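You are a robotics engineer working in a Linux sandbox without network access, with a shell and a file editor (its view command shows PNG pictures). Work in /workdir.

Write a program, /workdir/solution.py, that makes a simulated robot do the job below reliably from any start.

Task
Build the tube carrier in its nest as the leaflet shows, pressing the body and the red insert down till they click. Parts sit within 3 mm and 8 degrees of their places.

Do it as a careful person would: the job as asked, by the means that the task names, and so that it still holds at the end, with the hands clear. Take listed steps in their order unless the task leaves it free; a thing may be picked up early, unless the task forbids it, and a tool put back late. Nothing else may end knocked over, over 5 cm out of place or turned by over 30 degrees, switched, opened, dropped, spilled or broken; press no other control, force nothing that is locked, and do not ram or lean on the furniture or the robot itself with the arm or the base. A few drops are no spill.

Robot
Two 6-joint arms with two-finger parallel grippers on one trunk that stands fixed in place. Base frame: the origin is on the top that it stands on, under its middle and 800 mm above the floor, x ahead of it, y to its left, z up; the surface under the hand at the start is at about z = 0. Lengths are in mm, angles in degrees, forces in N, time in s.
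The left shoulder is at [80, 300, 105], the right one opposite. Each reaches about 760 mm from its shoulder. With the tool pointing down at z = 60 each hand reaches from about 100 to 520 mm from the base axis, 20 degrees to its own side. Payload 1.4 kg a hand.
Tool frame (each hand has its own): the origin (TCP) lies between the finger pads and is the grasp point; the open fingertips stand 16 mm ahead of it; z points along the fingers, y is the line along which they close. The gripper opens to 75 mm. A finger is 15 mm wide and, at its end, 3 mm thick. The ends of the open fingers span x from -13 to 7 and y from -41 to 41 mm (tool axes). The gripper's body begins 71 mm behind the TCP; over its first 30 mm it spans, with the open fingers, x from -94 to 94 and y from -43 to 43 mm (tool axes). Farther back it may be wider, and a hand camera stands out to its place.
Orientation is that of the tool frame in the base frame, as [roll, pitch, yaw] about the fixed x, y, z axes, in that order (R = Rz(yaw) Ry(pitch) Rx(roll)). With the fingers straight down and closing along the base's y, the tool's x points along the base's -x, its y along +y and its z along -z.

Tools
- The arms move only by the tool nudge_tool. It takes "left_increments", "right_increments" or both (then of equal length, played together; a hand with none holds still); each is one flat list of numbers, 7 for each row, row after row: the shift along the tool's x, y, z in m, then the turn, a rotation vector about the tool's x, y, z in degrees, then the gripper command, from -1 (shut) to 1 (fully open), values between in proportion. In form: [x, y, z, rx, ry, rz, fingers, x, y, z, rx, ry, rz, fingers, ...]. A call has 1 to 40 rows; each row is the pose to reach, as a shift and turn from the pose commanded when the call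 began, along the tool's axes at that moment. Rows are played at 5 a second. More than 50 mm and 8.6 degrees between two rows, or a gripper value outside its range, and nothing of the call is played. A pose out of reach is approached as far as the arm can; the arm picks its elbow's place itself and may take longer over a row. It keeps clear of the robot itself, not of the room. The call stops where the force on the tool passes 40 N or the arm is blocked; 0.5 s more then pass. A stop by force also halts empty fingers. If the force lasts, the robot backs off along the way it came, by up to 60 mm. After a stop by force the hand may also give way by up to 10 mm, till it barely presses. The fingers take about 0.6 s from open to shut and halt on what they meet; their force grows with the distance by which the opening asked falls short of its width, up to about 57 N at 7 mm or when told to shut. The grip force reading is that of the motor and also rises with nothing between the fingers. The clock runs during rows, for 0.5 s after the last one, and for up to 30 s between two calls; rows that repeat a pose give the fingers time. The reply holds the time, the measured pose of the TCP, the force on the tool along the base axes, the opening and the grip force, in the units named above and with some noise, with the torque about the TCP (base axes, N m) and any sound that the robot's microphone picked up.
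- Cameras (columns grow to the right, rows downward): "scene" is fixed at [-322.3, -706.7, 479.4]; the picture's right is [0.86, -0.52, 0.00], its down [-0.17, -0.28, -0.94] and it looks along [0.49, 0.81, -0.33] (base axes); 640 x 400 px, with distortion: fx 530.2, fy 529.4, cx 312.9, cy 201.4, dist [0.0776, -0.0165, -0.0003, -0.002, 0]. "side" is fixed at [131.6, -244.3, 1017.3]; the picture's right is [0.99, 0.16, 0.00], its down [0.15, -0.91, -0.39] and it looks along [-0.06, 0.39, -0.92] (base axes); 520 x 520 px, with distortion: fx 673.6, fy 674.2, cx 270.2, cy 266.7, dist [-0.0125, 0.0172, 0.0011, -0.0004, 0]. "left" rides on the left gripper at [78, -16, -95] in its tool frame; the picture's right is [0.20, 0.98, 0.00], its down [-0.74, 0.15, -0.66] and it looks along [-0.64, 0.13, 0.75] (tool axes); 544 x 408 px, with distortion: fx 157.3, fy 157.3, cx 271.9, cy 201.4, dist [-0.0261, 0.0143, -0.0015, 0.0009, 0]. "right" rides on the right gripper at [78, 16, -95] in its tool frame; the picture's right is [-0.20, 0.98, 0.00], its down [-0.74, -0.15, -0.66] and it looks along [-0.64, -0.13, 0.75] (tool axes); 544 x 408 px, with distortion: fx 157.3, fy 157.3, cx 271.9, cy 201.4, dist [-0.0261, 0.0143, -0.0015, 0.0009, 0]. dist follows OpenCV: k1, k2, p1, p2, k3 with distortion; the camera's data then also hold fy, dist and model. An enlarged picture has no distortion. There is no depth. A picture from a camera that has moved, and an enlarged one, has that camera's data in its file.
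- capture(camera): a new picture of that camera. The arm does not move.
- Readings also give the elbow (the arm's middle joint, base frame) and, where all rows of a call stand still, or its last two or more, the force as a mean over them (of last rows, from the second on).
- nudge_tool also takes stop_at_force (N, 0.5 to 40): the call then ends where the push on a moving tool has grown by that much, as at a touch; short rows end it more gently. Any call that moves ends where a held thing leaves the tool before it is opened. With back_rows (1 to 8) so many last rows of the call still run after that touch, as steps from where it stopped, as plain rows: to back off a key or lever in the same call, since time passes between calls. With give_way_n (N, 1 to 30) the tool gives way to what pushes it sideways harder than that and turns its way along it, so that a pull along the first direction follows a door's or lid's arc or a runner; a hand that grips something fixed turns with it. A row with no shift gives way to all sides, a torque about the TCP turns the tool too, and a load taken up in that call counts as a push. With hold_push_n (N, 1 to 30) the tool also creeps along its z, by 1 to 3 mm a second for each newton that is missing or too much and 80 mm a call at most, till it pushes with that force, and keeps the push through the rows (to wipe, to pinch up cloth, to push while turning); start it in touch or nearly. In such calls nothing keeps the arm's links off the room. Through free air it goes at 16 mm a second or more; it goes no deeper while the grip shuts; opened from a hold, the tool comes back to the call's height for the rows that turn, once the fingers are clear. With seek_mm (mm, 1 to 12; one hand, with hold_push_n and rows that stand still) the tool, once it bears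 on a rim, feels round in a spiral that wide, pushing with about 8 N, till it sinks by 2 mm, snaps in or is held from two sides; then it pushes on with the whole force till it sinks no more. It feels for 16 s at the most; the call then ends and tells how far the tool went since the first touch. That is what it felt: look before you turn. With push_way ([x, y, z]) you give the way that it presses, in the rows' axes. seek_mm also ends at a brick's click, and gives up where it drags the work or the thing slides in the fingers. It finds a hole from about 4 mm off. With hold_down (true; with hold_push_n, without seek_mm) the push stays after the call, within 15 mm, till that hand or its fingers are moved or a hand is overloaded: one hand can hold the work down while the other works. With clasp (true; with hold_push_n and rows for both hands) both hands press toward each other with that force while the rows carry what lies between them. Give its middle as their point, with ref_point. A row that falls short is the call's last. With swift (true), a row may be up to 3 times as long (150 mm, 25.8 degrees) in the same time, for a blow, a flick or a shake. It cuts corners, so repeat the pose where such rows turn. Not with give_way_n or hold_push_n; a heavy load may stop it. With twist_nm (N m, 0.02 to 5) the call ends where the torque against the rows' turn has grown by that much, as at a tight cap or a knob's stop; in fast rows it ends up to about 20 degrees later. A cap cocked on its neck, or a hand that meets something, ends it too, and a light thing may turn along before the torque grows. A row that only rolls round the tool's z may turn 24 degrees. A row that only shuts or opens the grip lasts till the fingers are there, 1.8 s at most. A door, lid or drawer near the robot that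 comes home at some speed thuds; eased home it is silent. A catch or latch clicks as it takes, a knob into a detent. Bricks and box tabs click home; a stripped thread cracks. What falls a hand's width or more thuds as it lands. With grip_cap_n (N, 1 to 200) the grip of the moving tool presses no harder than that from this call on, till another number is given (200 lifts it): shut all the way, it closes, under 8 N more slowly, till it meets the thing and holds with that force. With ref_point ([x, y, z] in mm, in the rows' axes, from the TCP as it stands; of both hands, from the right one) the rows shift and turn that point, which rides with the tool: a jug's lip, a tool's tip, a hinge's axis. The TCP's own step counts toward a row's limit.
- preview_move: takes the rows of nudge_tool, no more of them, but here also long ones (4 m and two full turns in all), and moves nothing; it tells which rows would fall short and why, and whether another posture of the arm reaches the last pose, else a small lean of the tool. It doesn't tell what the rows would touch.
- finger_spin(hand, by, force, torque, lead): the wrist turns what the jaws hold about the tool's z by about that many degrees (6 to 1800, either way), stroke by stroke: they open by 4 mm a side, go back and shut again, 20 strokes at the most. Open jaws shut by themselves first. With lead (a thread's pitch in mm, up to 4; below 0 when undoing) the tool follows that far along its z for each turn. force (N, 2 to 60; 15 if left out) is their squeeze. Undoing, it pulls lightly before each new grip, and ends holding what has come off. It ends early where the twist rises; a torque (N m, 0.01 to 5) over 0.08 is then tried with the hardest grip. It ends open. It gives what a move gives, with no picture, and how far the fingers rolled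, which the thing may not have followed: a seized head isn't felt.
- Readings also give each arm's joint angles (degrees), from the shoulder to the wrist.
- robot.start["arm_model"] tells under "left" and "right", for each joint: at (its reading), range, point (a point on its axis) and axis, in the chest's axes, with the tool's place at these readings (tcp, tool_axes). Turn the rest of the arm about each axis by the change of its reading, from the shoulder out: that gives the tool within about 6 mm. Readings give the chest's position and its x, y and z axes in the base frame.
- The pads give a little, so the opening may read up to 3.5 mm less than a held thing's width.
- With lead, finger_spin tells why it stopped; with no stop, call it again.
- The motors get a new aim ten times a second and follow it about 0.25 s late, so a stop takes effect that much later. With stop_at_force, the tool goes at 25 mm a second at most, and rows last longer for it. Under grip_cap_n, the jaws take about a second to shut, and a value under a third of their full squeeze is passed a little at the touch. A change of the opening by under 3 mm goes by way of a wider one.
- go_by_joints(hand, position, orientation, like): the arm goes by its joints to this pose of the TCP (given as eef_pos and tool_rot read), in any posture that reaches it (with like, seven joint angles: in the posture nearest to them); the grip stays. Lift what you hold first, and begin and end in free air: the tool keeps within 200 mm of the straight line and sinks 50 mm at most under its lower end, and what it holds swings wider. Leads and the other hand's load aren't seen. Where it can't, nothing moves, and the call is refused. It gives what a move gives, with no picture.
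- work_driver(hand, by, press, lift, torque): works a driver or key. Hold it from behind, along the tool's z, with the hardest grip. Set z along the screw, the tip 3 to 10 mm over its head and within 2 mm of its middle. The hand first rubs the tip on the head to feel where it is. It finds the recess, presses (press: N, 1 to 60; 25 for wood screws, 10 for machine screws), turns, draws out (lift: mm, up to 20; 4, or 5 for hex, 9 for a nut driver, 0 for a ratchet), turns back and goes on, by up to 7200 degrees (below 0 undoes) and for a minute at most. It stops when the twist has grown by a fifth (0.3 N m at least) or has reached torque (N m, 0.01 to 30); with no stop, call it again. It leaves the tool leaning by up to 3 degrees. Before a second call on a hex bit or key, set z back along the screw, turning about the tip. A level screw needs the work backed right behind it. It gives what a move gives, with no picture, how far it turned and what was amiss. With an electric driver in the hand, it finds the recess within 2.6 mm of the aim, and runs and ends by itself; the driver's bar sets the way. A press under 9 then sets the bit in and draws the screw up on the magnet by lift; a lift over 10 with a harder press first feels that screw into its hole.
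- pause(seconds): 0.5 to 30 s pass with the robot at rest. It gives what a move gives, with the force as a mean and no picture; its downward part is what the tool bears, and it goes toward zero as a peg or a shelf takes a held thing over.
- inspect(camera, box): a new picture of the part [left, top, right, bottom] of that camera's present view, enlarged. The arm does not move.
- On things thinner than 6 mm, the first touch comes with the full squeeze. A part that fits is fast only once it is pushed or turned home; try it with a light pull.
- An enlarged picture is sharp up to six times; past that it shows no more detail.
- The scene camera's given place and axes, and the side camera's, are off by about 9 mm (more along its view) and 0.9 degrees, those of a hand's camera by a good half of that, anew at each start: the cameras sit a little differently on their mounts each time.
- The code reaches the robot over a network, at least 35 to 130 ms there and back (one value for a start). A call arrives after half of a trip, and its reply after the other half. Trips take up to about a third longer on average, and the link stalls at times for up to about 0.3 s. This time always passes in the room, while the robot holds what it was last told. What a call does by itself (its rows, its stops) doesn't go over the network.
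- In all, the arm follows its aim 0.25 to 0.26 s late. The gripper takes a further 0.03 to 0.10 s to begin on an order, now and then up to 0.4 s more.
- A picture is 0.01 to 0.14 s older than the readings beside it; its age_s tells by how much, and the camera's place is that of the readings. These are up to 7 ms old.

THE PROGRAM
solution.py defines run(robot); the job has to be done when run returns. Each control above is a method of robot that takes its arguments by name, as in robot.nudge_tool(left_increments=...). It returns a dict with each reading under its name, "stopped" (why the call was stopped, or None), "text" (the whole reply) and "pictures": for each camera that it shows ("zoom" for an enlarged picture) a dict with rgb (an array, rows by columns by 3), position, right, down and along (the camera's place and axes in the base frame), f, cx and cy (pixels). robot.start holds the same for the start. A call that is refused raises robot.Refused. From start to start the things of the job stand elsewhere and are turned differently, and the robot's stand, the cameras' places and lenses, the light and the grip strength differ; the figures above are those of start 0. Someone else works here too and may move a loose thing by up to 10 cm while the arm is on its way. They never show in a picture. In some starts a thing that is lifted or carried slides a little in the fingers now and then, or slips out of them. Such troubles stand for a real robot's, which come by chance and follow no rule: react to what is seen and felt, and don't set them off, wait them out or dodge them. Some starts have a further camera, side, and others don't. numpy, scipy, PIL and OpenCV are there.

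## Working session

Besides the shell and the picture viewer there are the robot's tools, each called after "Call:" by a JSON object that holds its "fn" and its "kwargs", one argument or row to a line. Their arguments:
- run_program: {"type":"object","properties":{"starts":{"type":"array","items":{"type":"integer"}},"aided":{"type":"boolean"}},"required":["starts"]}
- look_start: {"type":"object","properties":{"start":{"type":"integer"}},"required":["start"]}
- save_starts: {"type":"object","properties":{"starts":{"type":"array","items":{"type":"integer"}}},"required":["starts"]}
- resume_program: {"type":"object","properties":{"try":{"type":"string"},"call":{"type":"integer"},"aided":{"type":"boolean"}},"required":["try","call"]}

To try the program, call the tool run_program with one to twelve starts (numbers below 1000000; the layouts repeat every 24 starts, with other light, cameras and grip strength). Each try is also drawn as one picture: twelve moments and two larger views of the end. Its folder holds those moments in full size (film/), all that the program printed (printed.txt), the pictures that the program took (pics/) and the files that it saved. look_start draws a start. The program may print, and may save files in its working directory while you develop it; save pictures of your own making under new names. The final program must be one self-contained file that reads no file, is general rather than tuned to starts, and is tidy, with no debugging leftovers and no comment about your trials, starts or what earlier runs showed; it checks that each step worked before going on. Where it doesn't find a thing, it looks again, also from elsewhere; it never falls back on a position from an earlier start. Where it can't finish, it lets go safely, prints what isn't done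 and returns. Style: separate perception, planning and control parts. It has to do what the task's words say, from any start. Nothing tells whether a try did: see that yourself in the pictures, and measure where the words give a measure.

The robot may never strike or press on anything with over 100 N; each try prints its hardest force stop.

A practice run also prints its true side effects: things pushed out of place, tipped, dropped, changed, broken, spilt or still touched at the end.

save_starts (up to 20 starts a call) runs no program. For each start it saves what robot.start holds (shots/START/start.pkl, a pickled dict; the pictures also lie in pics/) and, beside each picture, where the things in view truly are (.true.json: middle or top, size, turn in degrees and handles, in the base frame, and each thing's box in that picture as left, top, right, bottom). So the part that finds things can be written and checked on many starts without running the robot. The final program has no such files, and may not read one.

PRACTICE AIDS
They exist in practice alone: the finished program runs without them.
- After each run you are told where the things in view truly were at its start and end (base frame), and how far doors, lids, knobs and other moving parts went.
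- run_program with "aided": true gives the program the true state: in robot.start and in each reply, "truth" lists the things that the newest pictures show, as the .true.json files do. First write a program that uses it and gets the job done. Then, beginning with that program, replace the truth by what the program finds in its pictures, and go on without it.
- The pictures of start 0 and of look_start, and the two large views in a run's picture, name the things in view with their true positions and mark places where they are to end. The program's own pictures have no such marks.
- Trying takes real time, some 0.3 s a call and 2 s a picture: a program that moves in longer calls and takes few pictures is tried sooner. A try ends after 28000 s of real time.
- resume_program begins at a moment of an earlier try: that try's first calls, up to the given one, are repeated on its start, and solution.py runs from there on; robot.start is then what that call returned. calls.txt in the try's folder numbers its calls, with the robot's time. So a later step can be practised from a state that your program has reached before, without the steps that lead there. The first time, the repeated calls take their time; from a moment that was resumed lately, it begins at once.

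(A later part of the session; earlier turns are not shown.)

Call:
{"fn": "run_program", "kwargs": {
  "starts": [48,49,50,51,52,53,54,55,56,57,58,59],
  "aided": true
}}

```text
start 48: the program ran to its end; ended at 351 s after 289 calls; force stops 0; side effects: none; picture: runs/034_start48/film.png
truly, at the start (base frame, mm): ribbed carrier foot middle [171.0, 138.0, 9.0], turned -89.0 degrees; brass ballast ring middle [175.0, -8.0, 6.0], turned 91.0 degrees; blue chip capsule middle [166.0, -45.0, 6.0], turned -113.0 degrees; numbered carrier body middle [37.0, 160.0, 15.0], turned -123.0 degrees; red funnel insert middle [216.0, 235.0, 14.0], turned 148.0 degrees; red plug middle [327.0, -327.0, 7.0], turned -90.0 degrees; carrier leaflet middle [407.0, 227.0, 133.0], turned -92.0 degrees; red plug middle [327.0, -263.0, 7.0], turned -90.0 degrees; blue plug middle [327.0, -393.0, 7.0], turned -90.0 degrees; green plug middle [327.0, -197.0, 7.0], turned -90.0 degrees; red lead middle [200.0, -295.0, 3.0]; green plug middle [327.0, -133.0, 7.0], turned -90.0 degrees; green lead middle [200.0, -165.0, 3.0]
truly, at the end (base frame, mm): ribbed carrier foot middle [132.0, 49.0, 15.0], turned -82.0 degrees; brass ballast ring middle [132.0, 49.0, 21.0], turned 117.0 degrees; blue chip capsule middle [132.0, 49.0, 21.0], turned -117.0 degrees; numbered carrier body middle [132.0, 49.0, 38.0], turned -87.0 degrees; red funnel insert middle [132.0, 49.0, 46.0], turned 106.0 degrees; red plug middle [327.0, -327.0, 7.0], turned -90.0 degrees; red plug middle [327.0, -263.0, 7.0], turned -90.0 degrees; blue plug middle [327.0, -393.0, 7.0], turned -90.0 degrees; green plug middle [327.0, -197.0, 7.0], turned -90.0 degrees; red lead middle [200.0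, -295.0, 3.0]; carrier leaflet middle [407.0, 227.0, 133.0], turned -92.0 degrees; green plug middle [327.0, -133.0, 7.0], turned -90.0 degrees; green lead middle [200.0, -165.0, 3.0]
#32 !! grip: the foot has moved
#189 !! put_in: the capsule is not in the fingers
#234 snap
#281 snap
END calls 289 pics 99 t 351 real 970 cpu 159 mem 171

start 49: the program ran to its end; ended at 297 s after 312 calls; force stops 0; side effects: none; picture: runs/034_start49/film.png
truly, at the start (base frame, mm): ribbed carrier foot middle [164.0, 141.0, 9.0], turned 147.0 degrees; brass ballast ring middle [288.0, 163.0, 6.0], turned -180.0 degrees; blue chip capsule middle [14.0, 114.0, 6.0], turned -116.0 degrees; numbered carrier body middle [132.0, -79.0, 15.0], turned 66.0 degrees; red funnel insert middle [250.0, 94.0, 14.0], turned 72.0 degrees; red plug middle [377.0, -327.0, 7.0], turned -90.0 degrees; red plug middle [377.0, -263.0, 7.0], turned -90.0 degrees; blue plug middle [377.0, -393.0, 7.0], turned -90.0 degrees; carrier leaflet middle [431.0, 237.0, 133.0], turned -89.0 degrees; green plug middle [377.0, -197.0, 7.0], turned -90.0 degrees; red lead middle [250.0, -295.0, 3.0]; green plug middle [377.0, -133.0, 7.0], turned -90.0 degrees; green lead middle [250.0, -165.0, 3.0]
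truly, at the end (base frame, mm): ribbed carrier foot middle [183.0, 50.0, 15.0], turned 125.0 degrees; brass ballast ring middle [183.0, 51.0, 21.0], turned -143.0 degrees; blue chip capsule middle [182.0, 51.0, 21.0], turned -138.0 degrees; numbered carrier body middle [183.0, 50.0, 38.0], turned 102.0 degrees; red funnel insert middle [183.0, 50.0, 46.0], turned 74.0 degrees; red plug middle [377.0, -327.0, 7.0], turned -90.0 degrees; red plug middle [377.0, -263.0, 7.0], turned -90.0 degrees; blue plug middle [377.0, -393.0, 7.0], turned -90.0 degrees; green plug middle [377.0, -197.0, 7.0], turned -90.0 degrees; carrier leaflet middle [431.0, 237.0, 133.0], turned -89.0 degrees; red lead middle [250.0, -295.0, 3.0]; green plug middle [377.0, -133.0, 7.0], turned -90.0 degrees; green lead middle [250.0, -165.0, 3.0]
#255 snap
#304 snap
END calls 312 pics 108 t 297 real 825 cpu 95 mem 188

start 50: the program ran to its end; ended at 771 s after 481 calls; force stops 0; side effects: none; picture: runs/034_start50/film.png
truly, at the start (base frame, mm): ribbed carrier foot middle [269.0, 397.0, 9.0], turned 20.0 degrees; brass ballast ring middle [81.0, 80.0, 6.0], turned -165.0 degrees; blue chip capsule middle [146.0, -111.0, 6.0], turned -70.0 degrees; numbered carrier body middle [80.0, 140.0, 15.0], turned -125.0 degrees; red funnel insert middle [293.0, 304.0, 14.0], turned 107.0 degrees; blue plug middle [377.0, -293.0, 7.0], turned -90.0 degrees; red plug middle [377.0, -227.0, 7.0], turned -90.0 degrees; carrier leaflet middle [454.0, 302.0, 133.0], turned -90.0 degrees; red plug middle [377.0, -163.0, 7.0], turned -90.0 degrees; red lead middle [250.0, -195.0, 3.0]; green plug middle [377.0, -97.0, 7.0], turned -90.0 degrees; green plug middle [377.0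, -33.0, 7.0], turned -90.0 degrees; green lead middle [250.0, -65.0, 3.0]
truly, at the end (base frame, mm): ribbed carrier foot middle [183.0, 150.0, 15.0], turned -99.0 degrees; brass ballast ring middle [183.0, 149.0, 21.0], turned -170.0 degrees; blue chip capsule middle [183.0, 149.0, 21.0], turned -112.0 degrees; numbered carrier body middle [183.0, 150.0, 38.0], turned -122.0 degrees; red funnel insert middle [183.0, 150.0, 46.0], turned -169.0 degrees; blue plug middle [377.0, -293.0, 7.0], turned -90.0 degrees; red plug middle [377.0, -227.0, 7.0], turned -90.0 degrees; red plug middle [377.0, -163.0, 7.0], turned -90.0 degrees; carrier leaflet middle [454.0, 302.0, 133.0], turned -90.0 degrees; red lead middle [250.0, -195.0, 3.0]; green plug middle [377.0, -97.0, 7.0], turned -90.0 degrees; green plug middle [377.0, -33.0, 7.0], turned -90.0 degrees; green lead middle [250.0, -65.0, 3.0]
the comma
#257 !! place: the insert is not in the fingers
#291 stopped in row 32 (left hand): the held thing left the tool; the comma
#291 !! set_down: the insert is not in the fingers
#325 stopped in row 1 (left hand): the held thing left the tool; the comman
#325 !! set_down: the insert is not in the fingers
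#359 stopped in row 22 (left hand): the held thing left the tool; the comma
#359 !! set_down: the insert is not in the fingers
#396 stopped in row 17 (left hand): the force on the tool changed by as muc
#434 stopped in row 14 (left hand): the force on the tool changed by as muc
#475 snap
END calls 481 pics 171 t 771 real 1737 cpu 422 mem 192

start 51: the program ran to its end; ended at 482 s after 354 calls; force stops 0; side effects: none; picture: runs/034_start51/film.png
truly, at the start (base frame, mm): ribbed carrier foot middle [186.0, 93.0, 9.0], turned 175.0 degrees; brass ballast ring middle [177.0, 147.0, 6.0], turned 118.0 degrees; blue chip capsule middle [196.0, -33.0, 6.0], turned 46.0 degrees; numbered carrier body middle [119.0, 175.0, 15.0], turned -113.0 degrees; red funnel insert middle [158.0, -106.0, 14.0], turned 94.0 degrees; red plug middle [327.0, -313.0, 7.0], turned -90.0 degrees; green plug middle [327.0, -247.0, 7.0], turned -90.0 degrees; red plug middle [327.0, -377.0, 7.0], turned -90.0 degrees; green plug middle [327.0, -183.0, 7.0], turned -90.0 degrees; red lead middle [200.0, -345.0, 3.0]; green lead middle [200.0, -215.0, 3.0]; blue plug middle [327.0, -443.0, 7.0], turned -90.0 degrees; carrier leaflet middle [357.0, 224.0, 133.0], turned -93.0 degrees; label roll middle [591.0, 643.0, 147.0], turned -180.0 degrees
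truly, at the end (base frame, mm): ribbed carrier foot middle [132.0, -1.0, 15.0], turned -172.0 degrees; brass ballast ring middle [133.0, -1.0, 21.0], turned 108.0 degrees; blue chip capsule middle [133.0, -1.0, 21.0], turned -13.0 degrees; numbered carrier body middle [132.0, -1.0, 38.0], turned -159.0 degrees; red funnel insert middle [132.0, -1.0, 46.0], turned 62.0 degrees; red plug middle [327.0, -313.0, 7.0], turned -90.0 degrees; green plug middle [327.0, -247.0, 7.0], turned -90.0 degrees; red plug middle [327.0, -377.0, 7.0], turned -90.0 degrees; carrier leaflet middle [357.0, 224.0, 133.0], turned -93.0 degrees; green plug middle [327.0, -183.0, 7.0], turned -90.0 degrees; red lead middle [200.0, -345.0, 3.0]; green lead middle [200.0, -215.0, 3.0]; blue plug middle [327.0, -443.0, 7.0], turned -90.0 degrees
#144 !! grip: the capsule has moved
#258 snap
#347 snap
END calls 354 pics 125 t 482 real 1263 cpu 228 mem 177

start 52: the program ran to its end; ended at 292 s after 258 calls; force stops 0; side effects: none; picture: runs/034_start52/film.png
truly, at the start (base frame, mm): ribbed carrier foot middle [231.0, 44.0, 9.0], turned 74.0 degrees; brass ballast ring middle [53.0, 68.0, 6.0], turned 151.0 degrees; blue chip capsule middle [111.0, 142.0, 6.0], turned -144.0 degrees; numbered carrier body middle [222.0, 241.0, 15.0], turned 166.0 degrees; red funnel insert middle [190.0, 342.0, 14.0], turned -19.0 degrees; carrier leaflet middle [408.0, 328.0, 133.0], turned -92.0 degrees; blue plug middle [377.0, -293.0, 7.0], turned -90.0 degrees; red plug middle [377.0, -227.0, 7.0], turned -90.0 degrees; red plug middle [377.0, -163.0, 7.0], turned -90.0 degrees; red lead middle [250.0, -195.0, 3.0]; green plug middle [377.0, -97.0, 7.0], turned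 -90.0 degrees; green plug middle [377.0, -33.0, 7.0], turned -90.0 degrees; green lead middle [250.0, -65.0, 3.0]
truly, at the end (base frame, mm): ribbed carrier foot middle [182.0, 150.0, 15.0], turned 78.0 degrees; blue chip capsule middle [181.0, 150.0, 21.0], turned -140.0 degrees; numbered carrier body middle [182.0, 150.0, 38.0], turned -175.0 degrees; red funnel insert middle [182.0, 150.0, 46.0], turned -124.0 degrees; blue plug middle [377.0, -293.0, 7.0], turned -90.0 degrees; red plug middle [377.0, -227.0, 7.0], turned -90.0 degrees; carrier leaflet middle [408.0, 328.0, 133.0], turned -92.0 degrees; red plug middle [377.0, -163.0, 7.0], turned -90.0 degrees; red lead middle [250.0, -195.0, 3.0]; green plug middle [377.0, -97.0, 7.0], turned -90.0 degrees; green plug middle [377.0, -33.0, 7.0], turned -90.0 degrees; green lead middle [250.0, -65.0, 3.0]
#58 stopped in row 3 (left hand): the force on the tool changed by as much
#208 snap
#251 snap
END calls 258 pics 90 t 292 real 873 cpu 122 mem 172

start 53: the program ran to its end; ended at 423 s after 360 calls; force stops 0; side effects: none; picture: runs/034_start53/film.png
truly, at the start (base frame, mm): ribbed carrier foot middle [274.0, 334.0, 9.0], turned 32.0 degrees; brass ballast ring middle [305.0, 142.0, 6.0], turned -77.0 degrees; blue chip capsule middle [268.0, 146.0, 6.0], turned 161.0 degrees; numbered carrier body middle [173.0, 244.0, 15.0], turned 56.0 degrees; red funnel insert middle [223.0, 57.0, 14.0], turned -128.0 degrees; blue plug middle [377.0, -293.0, 7.0], turned -90.0 degrees; red plug middle [377.0, -227.0, 7.0], turned -90.0 degrees; carrier leaflet middle [461.0, 305.0, 133.0], turned -89.0 degrees; red plug middle [377.0, -163.0, 7.0], turned -90.0 degrees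; red lead middle [250.0, -195.0, 3.0]; green plug middle [377.0, -97.0, 7.0], turned -90.0 degrees; green plug middle [377.0, -33.0, 7.0], turned -90.0 degrees; green lead middle [250.0, -65.0, 3.0]
truly, at the end (base frame, mm): ribbed carrier foot middle [182.0, 149.0, 15.0], turned -62.0 degrees; brass ballast ring middle [182.0, 149.0, 21.0], turned -107.0 degrees; blue chip capsule middle [181.0, 149.0, 21.0], turned 33.0 degrees; numbered carrier body middle [182.0, 149.0, 38.0], turned -9.0 degrees; red funnel insert middle [182.0, 149.0, 46.0], turned -122.0 degrees; blue plug middle [377.0, -293.0, 7.0], turned -90.0 degrees; red plug middle [377.0, -227.0, 7.0], turned -90.0 degrees; red plug middle [377.0, -163.0, 7.0], turned -90.0 degrees; red lead middle [250.0, -195.0, 3.0]; carrier leaflet middle [461.0, 305.0, 133.0], turned -89.0 degrees; green plug middle [377.0, -97.0, 7.0], turned -90.0 degrees; green plug middle [377.0, -33.0, 7.0], turned -90.0 degrees; green lead middle [250.0, -65.0, 3.0]
#22 !! grip: the foot has moved
#72 stopped in row 6 (left hand): the force on the tool changed by as much
#178 stopped in row 4 (left hand): the held thing left the tool; the comman
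#178 !! pick: the capsule is not in the fingers
#201 stopped in row 12 (left hand): the force on the tool changed by as muc
#212 stopped in row 19 (left hand): the force on the tool changed by as muc
#306 snap
#353 snap
END calls 360 pics 123 t 423 real 1090 cpu 174 mem 177

start 54: the program ran to its end; ended at 323 s after 275 calls; force stops 0; side effects: none; picture: runs/034_start54/film.png
truly, at the start (base frame, mm): ribbed carrier foot middle [0.0, 160.0, 9.0], turned 123.0 degrees; brass ballast ring middle [215.0, -45.0, 6.0], turned -23.0 degrees; blue chip capsule middle [270.0, 19.0, 6.0], turned 84.0 degrees; numbered carrier body middle [207.0, 236.0, 15.0], turned -63.0 degrees; red funnel insert middle [148.0, 182.0, 14.0], turned 129.0 degrees; red plug middle [327.0, -327.0, 7.0], turned -90.0 degrees; red plug middle [327.0, -263.0, 7.0], turned -90.0 degrees; carrier leaflet middle [404.0, 211.0, 133.0], turned -92.0 degrees; blue plug middle [327.0, -393.0, 7.0], turned -90.0 degrees; green plug middle [327.0, -197.0, 7.0], turned -90.0 degrees; red lead middle [200.0, -295.0, 3.0]; green plug middle [327.0, -133.0, 7.0], turned -90.0 degrees; green lead middle [200.0, -165.0, 3.0]
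truly, at the end (base frame, mm): ribbed carrier foot middle [132.0, 50.0, 15.0], turned 125.0 degrees; brass ballast ring middle [132.0, 49.0, 21.0], turned -31.0 degrees; blue chip capsule middle [132.0, 49.0, 21.0], turned 83.0 degrees; numbered carrier body middle [132.0, 50.0, 38.0], turned -145.0 degrees; red funnel insert middle [132.0, 50.0, 46.0], turned 77.0 degrees; red plug middle [327.0, -327.0, 7.0], turned -90.0 degrees; red plug middle [327.0, -263.0, 7.0], turned -90.0 degrees; blue plug middle [327.0, -393.0, 7.0], turned -90.0 degrees; green plug middle [327.0, -197.0, 7.0], turned -90.0 degrees; red lead middle [200.0, -295.0, 3.0]; carrier leaflet middle [404.0, 211.0, 133.0], turned -92.0 degrees; green plug middle [327.0, -133.0, 7.0], turned -90.0 degrees; green lead middle [200.0, -165.0, 3.0]
#17 !! get_over: the way is blocked
#18 !! get_over: the way is blocked
#19 !! get_over: the way is blocked
#104 stopped in row 6 (left hand): the force on the tool changed by as much
#222 snap
#269 snap
END calls 275 pics 90 t 323 real 906 cpu 139 mem 181

start 55: the program ran to its end; ended at 325 s after 276 calls; force stops 0; side effects: none; picture: runs/034_start55/film.png
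truly, at the start (base frame, mm): ribbed carrier foot middle [180.0, 195.0, 9.0], turned 0.0 degrees; brass ballast ring middle [148.0, -65.0, 6.0], turned 106.0 degrees; blue chip capsule middle [152.0, -128.0, 6.0], turned -4.0 degrees; numbered carrier body middle [212.0, 124.0, 15.0], turned -46.0 degrees; red funnel insert middle [243.0, 209.0, 14.0], turned 153.0 degrees; red plug middle [377.0, -327.0, 7.0], turned -90.0 degrees; red plug middle [377.0, -263.0, 7.0], turned -90.0 degrees; blue plug middle [377.0, -393.0, 7.0], turned -90.0 degrees; green plug middle [377.0, -197.0, 7.0], turned -90.0 degrees; red lead middle [250.0, -295.0, 3.0]; carrier leaflet middle [458.0, 169.0, 133.0], turned -77.0 degrees; green plug middle [377.0, -133.0, 7.0], turned -90.0 degrees; green lead middle [250.0, -165.0, 3.0]
truly, at the end (base frame, mm): ribbed carrier foot middle [183.0, 50.0, 15.0], turned -79.0 degrees; brass ballast ring middle [183.0, 50.0, 21.0], turned 115.0 degrees; blue chip capsule middle [183.0, 50.0, 21.0], turned -80.0 degrees; numbered carrier body middle [183.0, 50.0, 38.0], turned -39.0 degrees; red funnel insert middle [183.0, 50.0, 46.0], turned 116.0 degrees; red plug middle [377.0, -327.0, 7.0], turned -90.0 degrees; red plug middle [377.0, -263.0, 7.0], turned -90.0 degrees; blue plug middle [377.0, -393.0, 7.0], turned -90.0 degrees; green plug middle [377.0, -197.0, 7.0], turned -90.0 degrees; red lead middle [250.0, -295.0, 3.0]; green plug middle [377.0, -133.0, 7.0], turned -90.0 degrees; green lead middle [250.0, -165.0, 3.0]; carrier leaflet middle [458.0, 169.0, 133.0], turned -77.0 degrees
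#221 snap
#269 snap
END calls 276 pics 102 t 325 real 892 cpu 131 mem 206

start 56: the program ran to its end; ended at 387 s after 343 calls; force stops 0; side effects: none; picture: runs/034_start56/film.png
truly, at the start (base frame, mm): ribbed carrier foot middle [244.0, 221.0, 9.0], turned -92.0 degrees; brass ballast ring middle [261.0, 317.0, 6.0], turned -140.0 degrees; blue chip capsule middle [79.0, -51.0, 6.0], turned -12.0 degrees; numbered carrier body middle [261.0, 87.0, 15.0], turned 161.0 degrees; red funnel insert middle [79.0, 41.0, 14.0], turned 115.0 degrees; red plug middle [377.0, -277.0, 7.0], turned -90.0 degrees; blue plug middle [377.0, -343.0, 7.0], turned -90.0 degrees; red plug middle [377.0, -213.0, 7.0], turned -90.0 degrees; carrier leaflet middle [464.0, 250.0, 133.0], turned -90.0 degrees; green plug middle [377.0, -147.0, 7.0], turned -90.0 degrees; red lead middle [250.0, -245.0, 3.0]; green plug middle [377.0, -83.0, 7.0], turned -90.0 degrees; green lead middle [250.0, -115.0, 3.0]
truly, at the end (base frame, mm): ribbed carrier foot middle [183.0, 99.0, 15.0], turned -100.0 degrees; brass ballast ring middle [183.0, 100.0, 21.0], turned 160.0 degrees; blue chip capsule middle [183.0, 100.0, 21.0], turned -73.0 degrees; numbered carrier body middle [183.0, 99.0, 38.0], turned 148.0 degrees; red funnel insert middle [183.0, 99.0, 46.0], turned 82.0 degrees; red plug middle [377.0, -277.0, 7.0], turned -90.0 degrees; blue plug middle [377.0, -343.0, 7.0], turned -90.0 degrees; red plug middle [377.0, -213.0, 7.0], turned -90.0 degrees; green plug middle [377.0, -147.0, 7.0], turned -90.0 degrees; red lead middle [250.0, -245.0, 3.0]; carrier leaflet middle [464.0, 250.0, 133.0], turned -90.0 degrees; green plug middle [377.0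, -83.0, 7.0], turned -90.0 degrees; green lead middle [250.0, -115.0, 3.0]
#91 stopped in row 10 (left hand): the held thing left the tool; the comma
#91 !! place: the ring is not in the fingers
#119 stopped in row 8 (left hand): the held thing left the tool; the comman thud
#119 !! place: the ring is not in the fingers
#121 check_seat ring False
#122 check_seat ring False
#289 snap
#335 snap
END calls 343 pics 115 t 387 real 1054 cpu 170 mem 210

start 57: the program ran to its end; ended at 230 s after 248 calls; force stops 0; side effects: none; picture: runs/034_start57/film.png
truly, at the start (base frame, mm): ribbed carrier foot middle [234.0, 265.0, 9.0], turned 6.0 degrees; brass ballast ring middle [114.0, 115.0, 6.0], turned -86.0 degrees; blue chip capsule middle [277.0, 83.0, 6.0], turned -142.0 degrees; numbered carrier body middle [240.0, 341.0, 15.0], turned -109.0 degrees; red funnel insert middle [122.0, 202.0, 14.0], turned -88.0 degrees; blue plug middle [377.0, -293.0, 7.0], turned -90.0 degrees; red plug middle [377.0, -227.0, 7.0], turned -90.0 degrees; carrier leaflet middle [443.0, 288.0, 133.0], turned -94.0 degrees; red plug middle [377.0, -163.0, 7.0], turned -90.0 degrees; red lead middle [250.0, -195.0, 3.0]; green plug middle [377.0, -97.0, 7.0], turned -90.0 degrees; green plug middle [377.0, -33.0, 7.0], turned -90.0 degrees; green lead middle [250.0, -65.0, 3.0]
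truly, at the end (base frame, mm): ribbed carrier foot middle [183.0, 150.0, 15.0], turned 5.0 degrees; brass ballast ring middle [183.0, 150.0, 21.0], turned -62.0 degrees; blue chip capsule middle [183.0, 149.0, 21.0], turned -106.0 degrees; numbered carrier body middle [183.0, 150.0, 38.0], turned -171.0 degrees; red funnel insert middle [183.0, 150.0, 46.0], turned -120.0 degrees; blue plug middle [377.0, -293.0, 7.0], turned -90.0 degrees; red plug middle [377.0, -227.0, 7.0], turned -90.0 degrees; red plug middle [377.0, -163.0, 7.0], turned -90.0 degrees; carrier leaflet middle [443.0, 288.0, 133.0], turned -94.0 degrees; red lead middle [250.0, -195.0, 3.0]; green plug middle [377.0, -97.0, 7.0], turned -90.0 degrees; green plug middle [377.0, -33.0, 7.0], turned -90.0 degrees; green lead middle [250.0, -65.0, 3.0]
#197 snap
#241 snap
END calls 248 pics 87 t 230 real 666 cpu 76 mem 208

start 58: the program ran to its end; ended at 223 s after 252 calls; force stops 0; side effects: none; picture: runs/034_start58/film.png
truly, at the start (base frame, mm): ribbed carrier foot middle [279.0, 121.0, 9.0], turned -18.0 degrees; brass ballast ring middle [236.0, -23.0, 6.0], turned 100.0 degrees; blue chip capsule middle [181.0, 125.0, 6.0], turned -69.0 degrees; numbered carrier body middle [149.0, 168.0, 15.0], turned -100.0 degrees; red funnel insert middle [95.0, -59.0, 14.0], turned -55.0 degrees; red plug middle [377.0, -327.0, 7.0], turned -90.0 degrees; red plug middle [377.0, -263.0, 7.0], turned -90.0 degrees; blue plug middle [377.0, -393.0, 7.0], turned -90.0 degrees; green plug middle [377.0, -197.0, 7.0], turned -90.0 degrees; carrier leaflet middle [431.0, 216.0, 133.0], turned -90.0 degrees; red lead middle [250.0, -295.0, 3.0]; green plug middle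 [377.0, -133.0, 7.0], turned -90.0 degrees; green lead middle [250.0, -165.0, 3.0]
truly, at the end (base frame, mm): ribbed carrier foot middle [183.0, 51.0, 15.0], turned 7.0 degrees; brass ballast ring middle [183.0, 51.0, 21.0], turned 99.0 degrees; blue chip capsule middle [184.0, 51.0, 21.0], turned -57.0 degrees; numbered carrier body middle [183.0, 51.0, 38.0], turned -139.0 degrees; red funnel insert middle [183.0, 51.0, 46.0], turned -113.0 degrees; red plug middle [377.0, -327.0, 7.0], turned -90.0 degrees; red plug middle [377.0, -263.0, 7.0], turned -90.0 degrees; blue plug middle [377.0, -393.0, 7.0], turned -90.0 degrees; green plug middle [377.0, -197.0, 7.0], turned -90.0 degrees; red lead middle [250.0, -295.0, 3.0]; carrier leaflet middle [431.0, 216.0, 133.0], turned -90.0 degrees; green plug middle [377.0, -133.0, 7.0], turned -90.0 degrees; green lead middle [250.0, -165.0, 3.0]
#199 snap
#245 snap
END calls 252 pics 87 t 223 real 620 cpu 66 mem 209

start 59: the program ran to its end; ended at 218 s after 237 calls; force stops 0; side effects: none; picture: runs/034_start59/film.png
truly, at the start (base frame, mm): ribbed carrier foot middle [83.0, 133.0, 9.0], turned 45.0 degrees; brass ballast ring middle [281.0, 145.0, 6.0], turned 92.0 degrees; blue chip capsule middle [147.0, 130.0, 6.0], turned -77.0 degrees; numbered carrier body middle [124.0, -34.0, 15.0], turned 163.0 degrees; red funnel insert middle [263.0, 240.0, 14.0], turned 13.0 degrees; red plug middle [377.0, -327.0, 7.0], turned -90.0 degrees; red plug middle [377.0, -263.0, 7.0], turned -90.0 degrees; blue plug middle [377.0, -393.0, 7.0], turned -90.0 degrees; green plug middle [377.0, -197.0, 7.0], turned -90.0 degrees; carrier leaflet middle [467.0, 238.0, 133.0],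 turned -76.0 degrees; red lead middle [250.0, -295.0, 3.0]; green plug middle [377.0, -133.0, 7.0], turned -90.0 degrees; green lead middle [250.0, -165.0, 3.0]
truly, at the end (base frame, mm): ribbed carrier foot middle [184.0, 51.0, 15.0], turned 23.0 degrees; brass ballast ring middle [184.0, 51.0, 21.0], turned 64.0 degrees; blue chip capsule middle [185.0, 51.0, 21.0], turned -77.0 degrees; numbered carrier body middle [184.0, 51.0, 38.0], turned 179.0 degrees; red funnel insert middle [184.0, 51.0, 46.0], turned -35.0 degrees; red plug middle [377.0, -327.0, 7.0], turned -90.0 degrees; red plug middle [377.0, -263.0, 7.0], turned -90.0 degrees; blue plug middle [377.0, -393.0, 7.0], turned -90.0 degrees; green plug middle [377.0, -197.0, 7.0], turned -90.0 degrees; red lead middle [250.0, -295.0, 3.0]; green plug middle [377.0, -133.0, 7.0], turned -90.0 degrees; carrier leaflet middle [467.0, 238.0, 133.0], turned -76.0 degrees; green lead middle [250.0, -165.0, 3.0]
#185 snap
#230 snap
END calls 237 pics 87 t 218 real 640 cpu 75 mem 192
```

```bash
cd /workdir && ls && ls dev src && wc -l src/*.py && cat dev/mk.sh dev/tr.sh
```

```text
__pycache__
dev
pics
runs
shots
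solution.py
src
start0
dev:
a.png
an1.py
an10.py
an11.py
an12.py
an13.py
an14.py
an15.py
an16.py
an17.py
an18.py
an19.py
an2.py
an20.py
an21.py
an22.py
an23.py
an24.py
an25.py
an26.py
an27.py
an28.py
an29.py
an3.py
an30.py
an31.py
an32.py
an33.py
an34.py
an35.py
an36.py
an37.py
an38.py
an39.py
an4.py
an40.py
an41.py
an42.py
an43.py
an44.py
an5.py
an6.py
an7.py
an8.py
an9.py
apex.pkl
b.png
bench.py
bench2.py
bench3.py
c.png
debug.py
drop.py
e1.py
e10.py
e2.py
e3.py
e4.py
e5.py
e6.py
e7.py
e8.py
e9.py
ed.py
fing.py
fing2.py
fing3.py
fit0.py
geo.py
hooks.py
keep.pkl
kin.py
lib.py
lib0.py
mk.sh
mounts.pkl
names.py
o1.txt
o2.txt
obs.pkl
pop.py
raw.py
replay.py
sheet.py
sheet_left_0.png
sheet_left_1.png
sheet_scene_0.png
sheet_scene_1.png
sheet_side_0.png
sheet_side_1.png
show.py
src_v1
src_v2
src_v3
tr.sh
truths.pkl
wrist.pkl

src:
a_base.py
b_shapes.py
c_fit.py
d_detect.py
e_eye.py
f_kin.py
g_plan.py
h_arm.py
i_job.py
  105 src/a_base.py
  130 src/b_shapes.py
  285 src/c_fit.py
  138 src/d_detect.py
  248 src/e_eye.py
   47 src/f_kin.py
  265 src/g_plan.py
  137 src/h_arm.py
  327 src/i_job.py
 1682 total
#!/bin/bash
cd /workdir
if [ "$1" = final ]; then cat src/*.py > solution.py; else
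 (cat src/*.py; echo; echo "_HOOKS = r'''"; cat dev/hooks.py $1; echo "'''"; cat dev/debug.py) > solution.py; fi
python -m py_compile solution.py && wc -l solution.py
#!/bin/bash
# tr.sh RUN from to : compact trace
python - "$@" <<'P'
import sys,re,glob
d=sorted(glob.glob('/workdir/runs/*'+sys.argv[1]))[-1]; a,b=int(sys.argv[2]),int(sys.argv[3]); keep=sys.argv[4].split(',') if len(sys.argv)>4 else ['foot','ring','capsule','body','insert']
n=0; last=''; out=[]
for l in open(d+'/trace.txt'):
    l=l.rstrip()
    m=re.search(r'#(\d+)',l)
    if m: n=int(m[1])
    if not a<=n<=b or re.match(r'== (find|survey|fetch)|  mount',l): continue
    if l.startswith('      truth'):
        t=' '.join(k[0]+v.replace('.0','').replace(' ','') for k,v in re.findall(r'(\w+)(\[[^]]*\])',l) if k in keep)
        if t and t!=last and out: out[-1]+='  T '+t; last=t
        continue
    l=re.sub(r'\[ +','[',re.sub(r'  +',' ',l)).replace("the force on the tool changed by as much as was asked; the commanded pose now lies",'force')
    out.append(re.sub(r' t\d+ l n',' n',l)[:190])
print('\n'.join(out))
P
```

```bash
cd /workdir && cat src/i_job.py
```

```text
# ======================================================================================================
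# The job
# ======================================================================================================

class Builder:
    """Carries out the leaflet's steps, and checks each one."""
    ATTEMPTS = 8
    LEAST_CLEARANCE = -2

    def __init__(self, robot):
        self.arm, self.idle = Arm(robot, 'left'), Arm(robot, 'right')
        self.mishaps = (Failure, robot.Refused)
        self.bench = Bench()
        self.shunned = []
        self.done = []

    def obstacles(self, apart=None):
        return obstacles_on(self.bench, apart) + self.idle.planner.body(self.idle.angles)

    def go(self, pose):
        if not self.arm.travel(pose, self.obstacles()):
            self.shunned.append(pose)
            raise Failure('the way is blocked')

    # ---- finding things

    def lookouts(self):
        """Opens the fingers and takes the hand to one clear lookout after another."""
        arm = self.arm
        for lookout in arm.planner.lookouts():
            arm.jaws = arm.FULL_OPENING
            obstacles = self.obstacles()
            if arm.planner.clearance([lookout], arm.jaws, obstacles)[0] > 12 and arm.travel(lookout, obstacles):
                yield lookout

    def survey(self, wanted):
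        """Looks from where the hand is, then from the lookouts, till the wanted things are found."""
        eye, bench, lookouts = self.arm.eye, self.bench, self.lookouts()

        def missing():
            return [name for name in wanted if name not in bench.seen]

        while missing():
            eye.calibrate()
            view = eye.wide()
            bench.leaflet = bench.leaflet or find_leaflet(view, self.arm.kinematics.base)
            bench.look_for(eye, missing(), view)
            for name in missing():
                if bench.upset and name in FITS:
                    bench.look_for_fallen(eye, name, view)
            if missing() and next(lookouts, None) is None:
                return

    def find(self, name):
        """Looks for a thing till it is found. Failing that, the hand ends over the nest, where it may have fallen."""
        self.survey([name])
        if name not in self.bench.seen:
            if name in FITS:
                self.go(self.way_to_seat(end_hold(SHAPES[name], 0)).hover)
            raise Failure(f'cannot find the {name}')

    # ---- choosing ways

    def best(self, ways):
        return max(ways, key=self.merit)

    def merit(self, way):
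        """An approach that is like one that has failed counts less."""
        return way.merit - 6 * sum(distance < 40 and angle < 25 for distance, angle in map(way.hover.gap, self.shunned))

    def way_to_seat(self, hold):
        fit, seat = FITS[hold.shape.name], self.bench.seat(hold.shape.name)
        lift = fit.mouth - fit.seat + 22
        return self.best(self.arm.planner.end_approaches(hold, seat, GRIP_ROOMS[0], self.obstacles('nest'), lift))

    def ways_to_standing(self, part, room):
        """Approaches to an upright part, rated by the room both to pick it up and to put it in."""
        planner, ways = self.arm.planner, []
        for pitch in planner.PITCHES:
            hold = end_hold(part.shape, pitch)
            onward = self.way_to_seat(hold)
            ways += [replace(way, merit=min(way.merit, onward.merit) + 0.1 * way.merit)
                     for way in planner.end_approaches(hold, part.pose, room, self.obstacles(part.shape.name))]
            if self.merit(self.best(ways)) > 12:
                break
        return ways

    def ways_to_part(self, name):
        """The approaches to a loose part that have room enough."""
        part, ways = self.bench.seen[name], []
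        for room in GRIP_ROOMS:
            if part.pose.axis[2] > 0.9:
                found = self.ways_to_standing(part, room)
            else:
                found = self.arm.planner.side_approaches(part, room, self.obstacles(name))
            ways += [way for way in found if way.clearance > self.LEAST_CLEARANCE]
            if ways and self.best(ways).clearance > 5:
                break
        return ways

    # ---- steering by sight

    def line_up(self, hold, target, above, measure, within):
        """Steps down toward a point so far above a target, looking after each step, till the hold is close over it.
        The measure gives the target anew; so does this method."""
        for gap, doubt in ((20, 8), (7, 5), (4.5, 3), (3.5, 3), (2.5, 3), (2.5, 3), (2.5, 3)):
            self.arm.bring(hold(), target.shifted((above + gap) * upward(target)), turning=gap > 5)
            target = measure(doubt)
            if gap < 5 and off_line((self.arm.pose @ hold()).p - target.p, upward(target)) < within:
                break
        return target

    # ---- picking up

    def get_over(self, name):
        """Brings the open hand over a loose part, and gives the approach that suits what it sees from there."""
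        arm, bench = self.arm, self.bench
        for tolerance in (3, 6, 12, 24):
            self.find(name)
            if not (ways := self.ways_to_part(name)):
                del bench.seen[name]
                raise Failure(f'there is no room to grip the {name}')
            way = self.best(ways)
            arm.jaws = way.opening
            self.go(way.hover)
            bench.refresh(arm.eye, name)
            ways = self.ways_to_part(name) if name in bench.seen else []
            close = [way for way in ways if max(arm.pose.gap(way.hover)) < 40]
            if close and self.merit(way := self.best(close)) > self.merit(self.best(ways)) - tolerance:
                arm.jaws = way.opening
                self.go(way.hover)
                return way
        raise Failure(f'cannot get over the {name}')

    def measure_part(self, name, doubt):
        pose = self.bench.measure_part(self.arm.eye, name, doubt)
        if pose is None:
            raise Failure(f'the {name} has moved')
        return pose

    def lower_by_sight(self, name, hold, target):
        arm = self.arm
        for _ in range(3):
            if not arm.feel(target.p - (arm.pose @ hold).p):
                if np.linalg.norm(self.measure_part(name, 3).p - (arm.pose @ hold).p) > 3.5:
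                    raise Failure(f'the fingers met something at the {name}')
                return
            arm.bring(hold, target, turning=False)
            target = self.measure_part(name, 3)
            if np.all(np.abs(arm.pose.inner(target.p) - hold.p) < (1.5, 2, 1)):
                return

    def lower_by_touch(self, name, hold, target):
        """Feels for the table beside a part that is so low that sight alone would miss it."""
        arm = self.arm
        arm.feel(target.p - (arm.pose @ hold).p - 12 * Z)
        arm.ease()
        level = arm.pose.outer(Fingers.CORNERS)[:, 2].min()
        arm.shift(1.5 * Z)
        self.measure_part(name, 3)
        arm.shift((self.bench.settle(arm.eye, name, level).p - (arm.pose @ hold).p) * (1, 1, 0))

    def grip(self, way):
        """Lowers the open fingers round a part, and shuts them on it."""
        arm, hold, name = self.arm, way.hold.pose, way.hold.shape.name
        part = self.bench.seen[name]
        tips = min((way.pose.outer(Fingers.CORNERS) - part.footing) @ upward(part.pose))
        measure = partial(self.measure_part, name)
        target = self.line_up(lambda: hold, measure(15), 2 * part.extent[1] - tips, measure, 1.5)
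        (self.lower_by_touch if tips < 5 else self.lower_by_sight)(name, hold, target)
        if not arm.shut_on(moved([self.bench.seen[name]], arm.pose.inverse())[0]):
            raise Failure(f'the fingers missed the {name}')

    def pick(self, name):
        """Grips a part and lifts it, unless it only needs pressing."""
        arm = self.arm
        way = self.get_over(name)
        self.shunned.append(way.hover)
        self.grip(way)
        self.shunned.pop()
        part = self.bench.seen.pop(name)
        if not self.bench.is_on_catch(part):
            arm.shift(20 * upward(part.pose))
            arm.eye.look([], 6)
            arm.rise()

    def set_down(self):
        """Puts the part in the fingers on a free place on the table, as upright as the hand can lean."""
        arm = self.arm
        self.go(self.best(arm.planner.free_places(arm.held, arm.pose, self.obstacles())).hover)
        arm.shift((25 - arm.load()[0].footing[2]) * Z)
        arm.feel(-55 * Z)
        part = arm.load()[0]
        arm.let_go()
        arm.rise()
        self.bench.seen[part.shape.name] = Solid(part.shape, Pose(part.footing))

    def fetch(self, name):
        """Gets a part into the fingers the right way up. One that has fallen over is turned upright stage by stage."""
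        for _ in range(6):
            if not self.arm.held:
                self.pick(name)
            if abs(upright_pitch(self.arm.held)) < 33:
                return
            self.set_down()
        raise Failure(f'cannot turn the {name} upright')

    # ---- putting in

    def measure_seat(self, name, doubt):
        if not any(self.bench.measure_stack(self.arm.eye, within) for within in (doubt, 2 * doubt + 10)):
            raise Failure('the nest is not as expected')
        return self.bench.seat(name)

    def put_in(self, name):
        """Brings the part in the fingers into its host, as far as it goes without force or as the fingers allow."""
        arm, fit = self.arm, FITS[name]
        mouth, seat = fit.mouth - fit.seat, self.measure_seat(name, 25)
        for _ in range(4):
            seat = self.line_up(lambda: arm.held.pose, seat, mouth, partial(self.measure_seat, name), 0.8)
            for _ in range(3):
                rest = max(fit.catch, fit.rim - fit.seat + 1 - fingertips_over(arm.held))
                free = arm.feel(seat.outer((rest - 1) * Z) - arm.load()[0].pose.p)
                seat = self.measure_seat(name, 3)
                height = seat.inner(arm.load()[0].pose.p)[2]
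                if height < rest + 1.5 or not free:
                    break
            if height < rest + 2.5:
                return
            arm.ease()
            arm.shift((mouth + 12 - height) * seat.axis)
        raise Failure(f'the {name} does not go in')

    def click_in(self, name):
        """Presses a part down till it clicks. If a catch is still open, it presses the part under it too, if that has
        one: it may have popped out, and takes again only under the fingers."""
        arm, fit = self.arm, FITS[name]
        up = self.bench.seat(name).axis
        if not arm.press(-up, fit.clicks) and FITS[fit.host].clicks:
            host, seat = SHAPES[fit.host], self.bench.seat(fit.host)
            arm.let_go(2 * host.radius)
            arm.feel((host.height - 10 - seat.inner(arm.pose.outer(Fingers.CORNERS))[:, 2].min()) * up)
            if arm.shut_on(Solid(host, arm.pose.inverse() @ seat)):
                arm.press(-up, fit.clicks)

    def place(self, name):
        """Puts the part in the fingers in, presses it home if it has a catch, and lets it go."""
        arm, fit = self.arm, FITS[name]
        if not self.bench.is_on_catch(arm.load()[0]):
            way = self.way_to_seat(arm.held)
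            self.go(way.hover)
            self.shunned.append(way.hover)
            self.put_in(name)
            self.shunned.pop()
        if fit.clicks and fingertips_over(arm.held) > fit.rim - fit.seat + 0.5:
            self.click_in(name)
        arm.let_go()
        arm.shift(30 * self.bench.seat(name).axis)

    def sits(self, name):
        """Whether a part that left the fingers over the nest is in its place. One with a catch has to have clicked."""
        arm, bench = self.arm, self.bench
        if arm.held or 'nest' not in bench.seen or level_distance(arm.pose.p, bench.seen['nest'].pose.p) > 60:
            return False
        possible = arm.catches >= FITS[name].clicks
        seated = possible and bench.check_seat(arm.eye, name)
        arm.rise()
        return seated or possible and bench.check_seat(arm.eye, name)

    # ---- the whole

    def recover(self):
        """Frees the hand after a step has gone wrong."""
        arm = self.arm
        arm.ease()
        if not arm.held and arm.jaws < arm.opening + 6:
            arm.set_jaws(max(arm.opening, arm.width) + 12)
        arm.rise()

    def add(self, name):
        """Tries till a part sits in its place."""
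        trouble = None
        for attempt in range(self.ATTEMPTS):
            try:
                if attempt:
                    self.bench.upset = True
                    self.recover()
                    if self.sits(name):
                        return
                    if self.arm.held and attempt % 3 == 2:
                        self.set_down()
                self.find('nest')
                self.fetch(name)
                self.place(name)
                if self.sits(name):
                    return
                raise Failure(f'the {name} does not sit in its place')
            except self.mishaps as mishap:
                trouble = mishap
        raise Failure(trouble)

    def build(self):
        self.survey(('nest', *ORDER))
        for name in ORDER:
            self.add(name)
            self.done.append(name)

    def withdraw(self):
        """Sets down what the hand still holds, and takes it away from the nest."""
        self.recover()
        if self.arm.held:
            self.set_down()
        for lookout in self.lookouts():
            if not self.bench.neighbours(lookout.p, 80, None):
                return


def run(robot):
    builder = Builder(robot)
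    try:
        builder.build()
    except builder.mishaps as mishap:
        print(f'Not put in: {", ".join(ORDER[len(builder.done):])} ({mishap}).')
    try:
        builder.withdraw()
    except builder.mishaps as mishap:
        print(f'The hand is not clear: {mishap}.')
```

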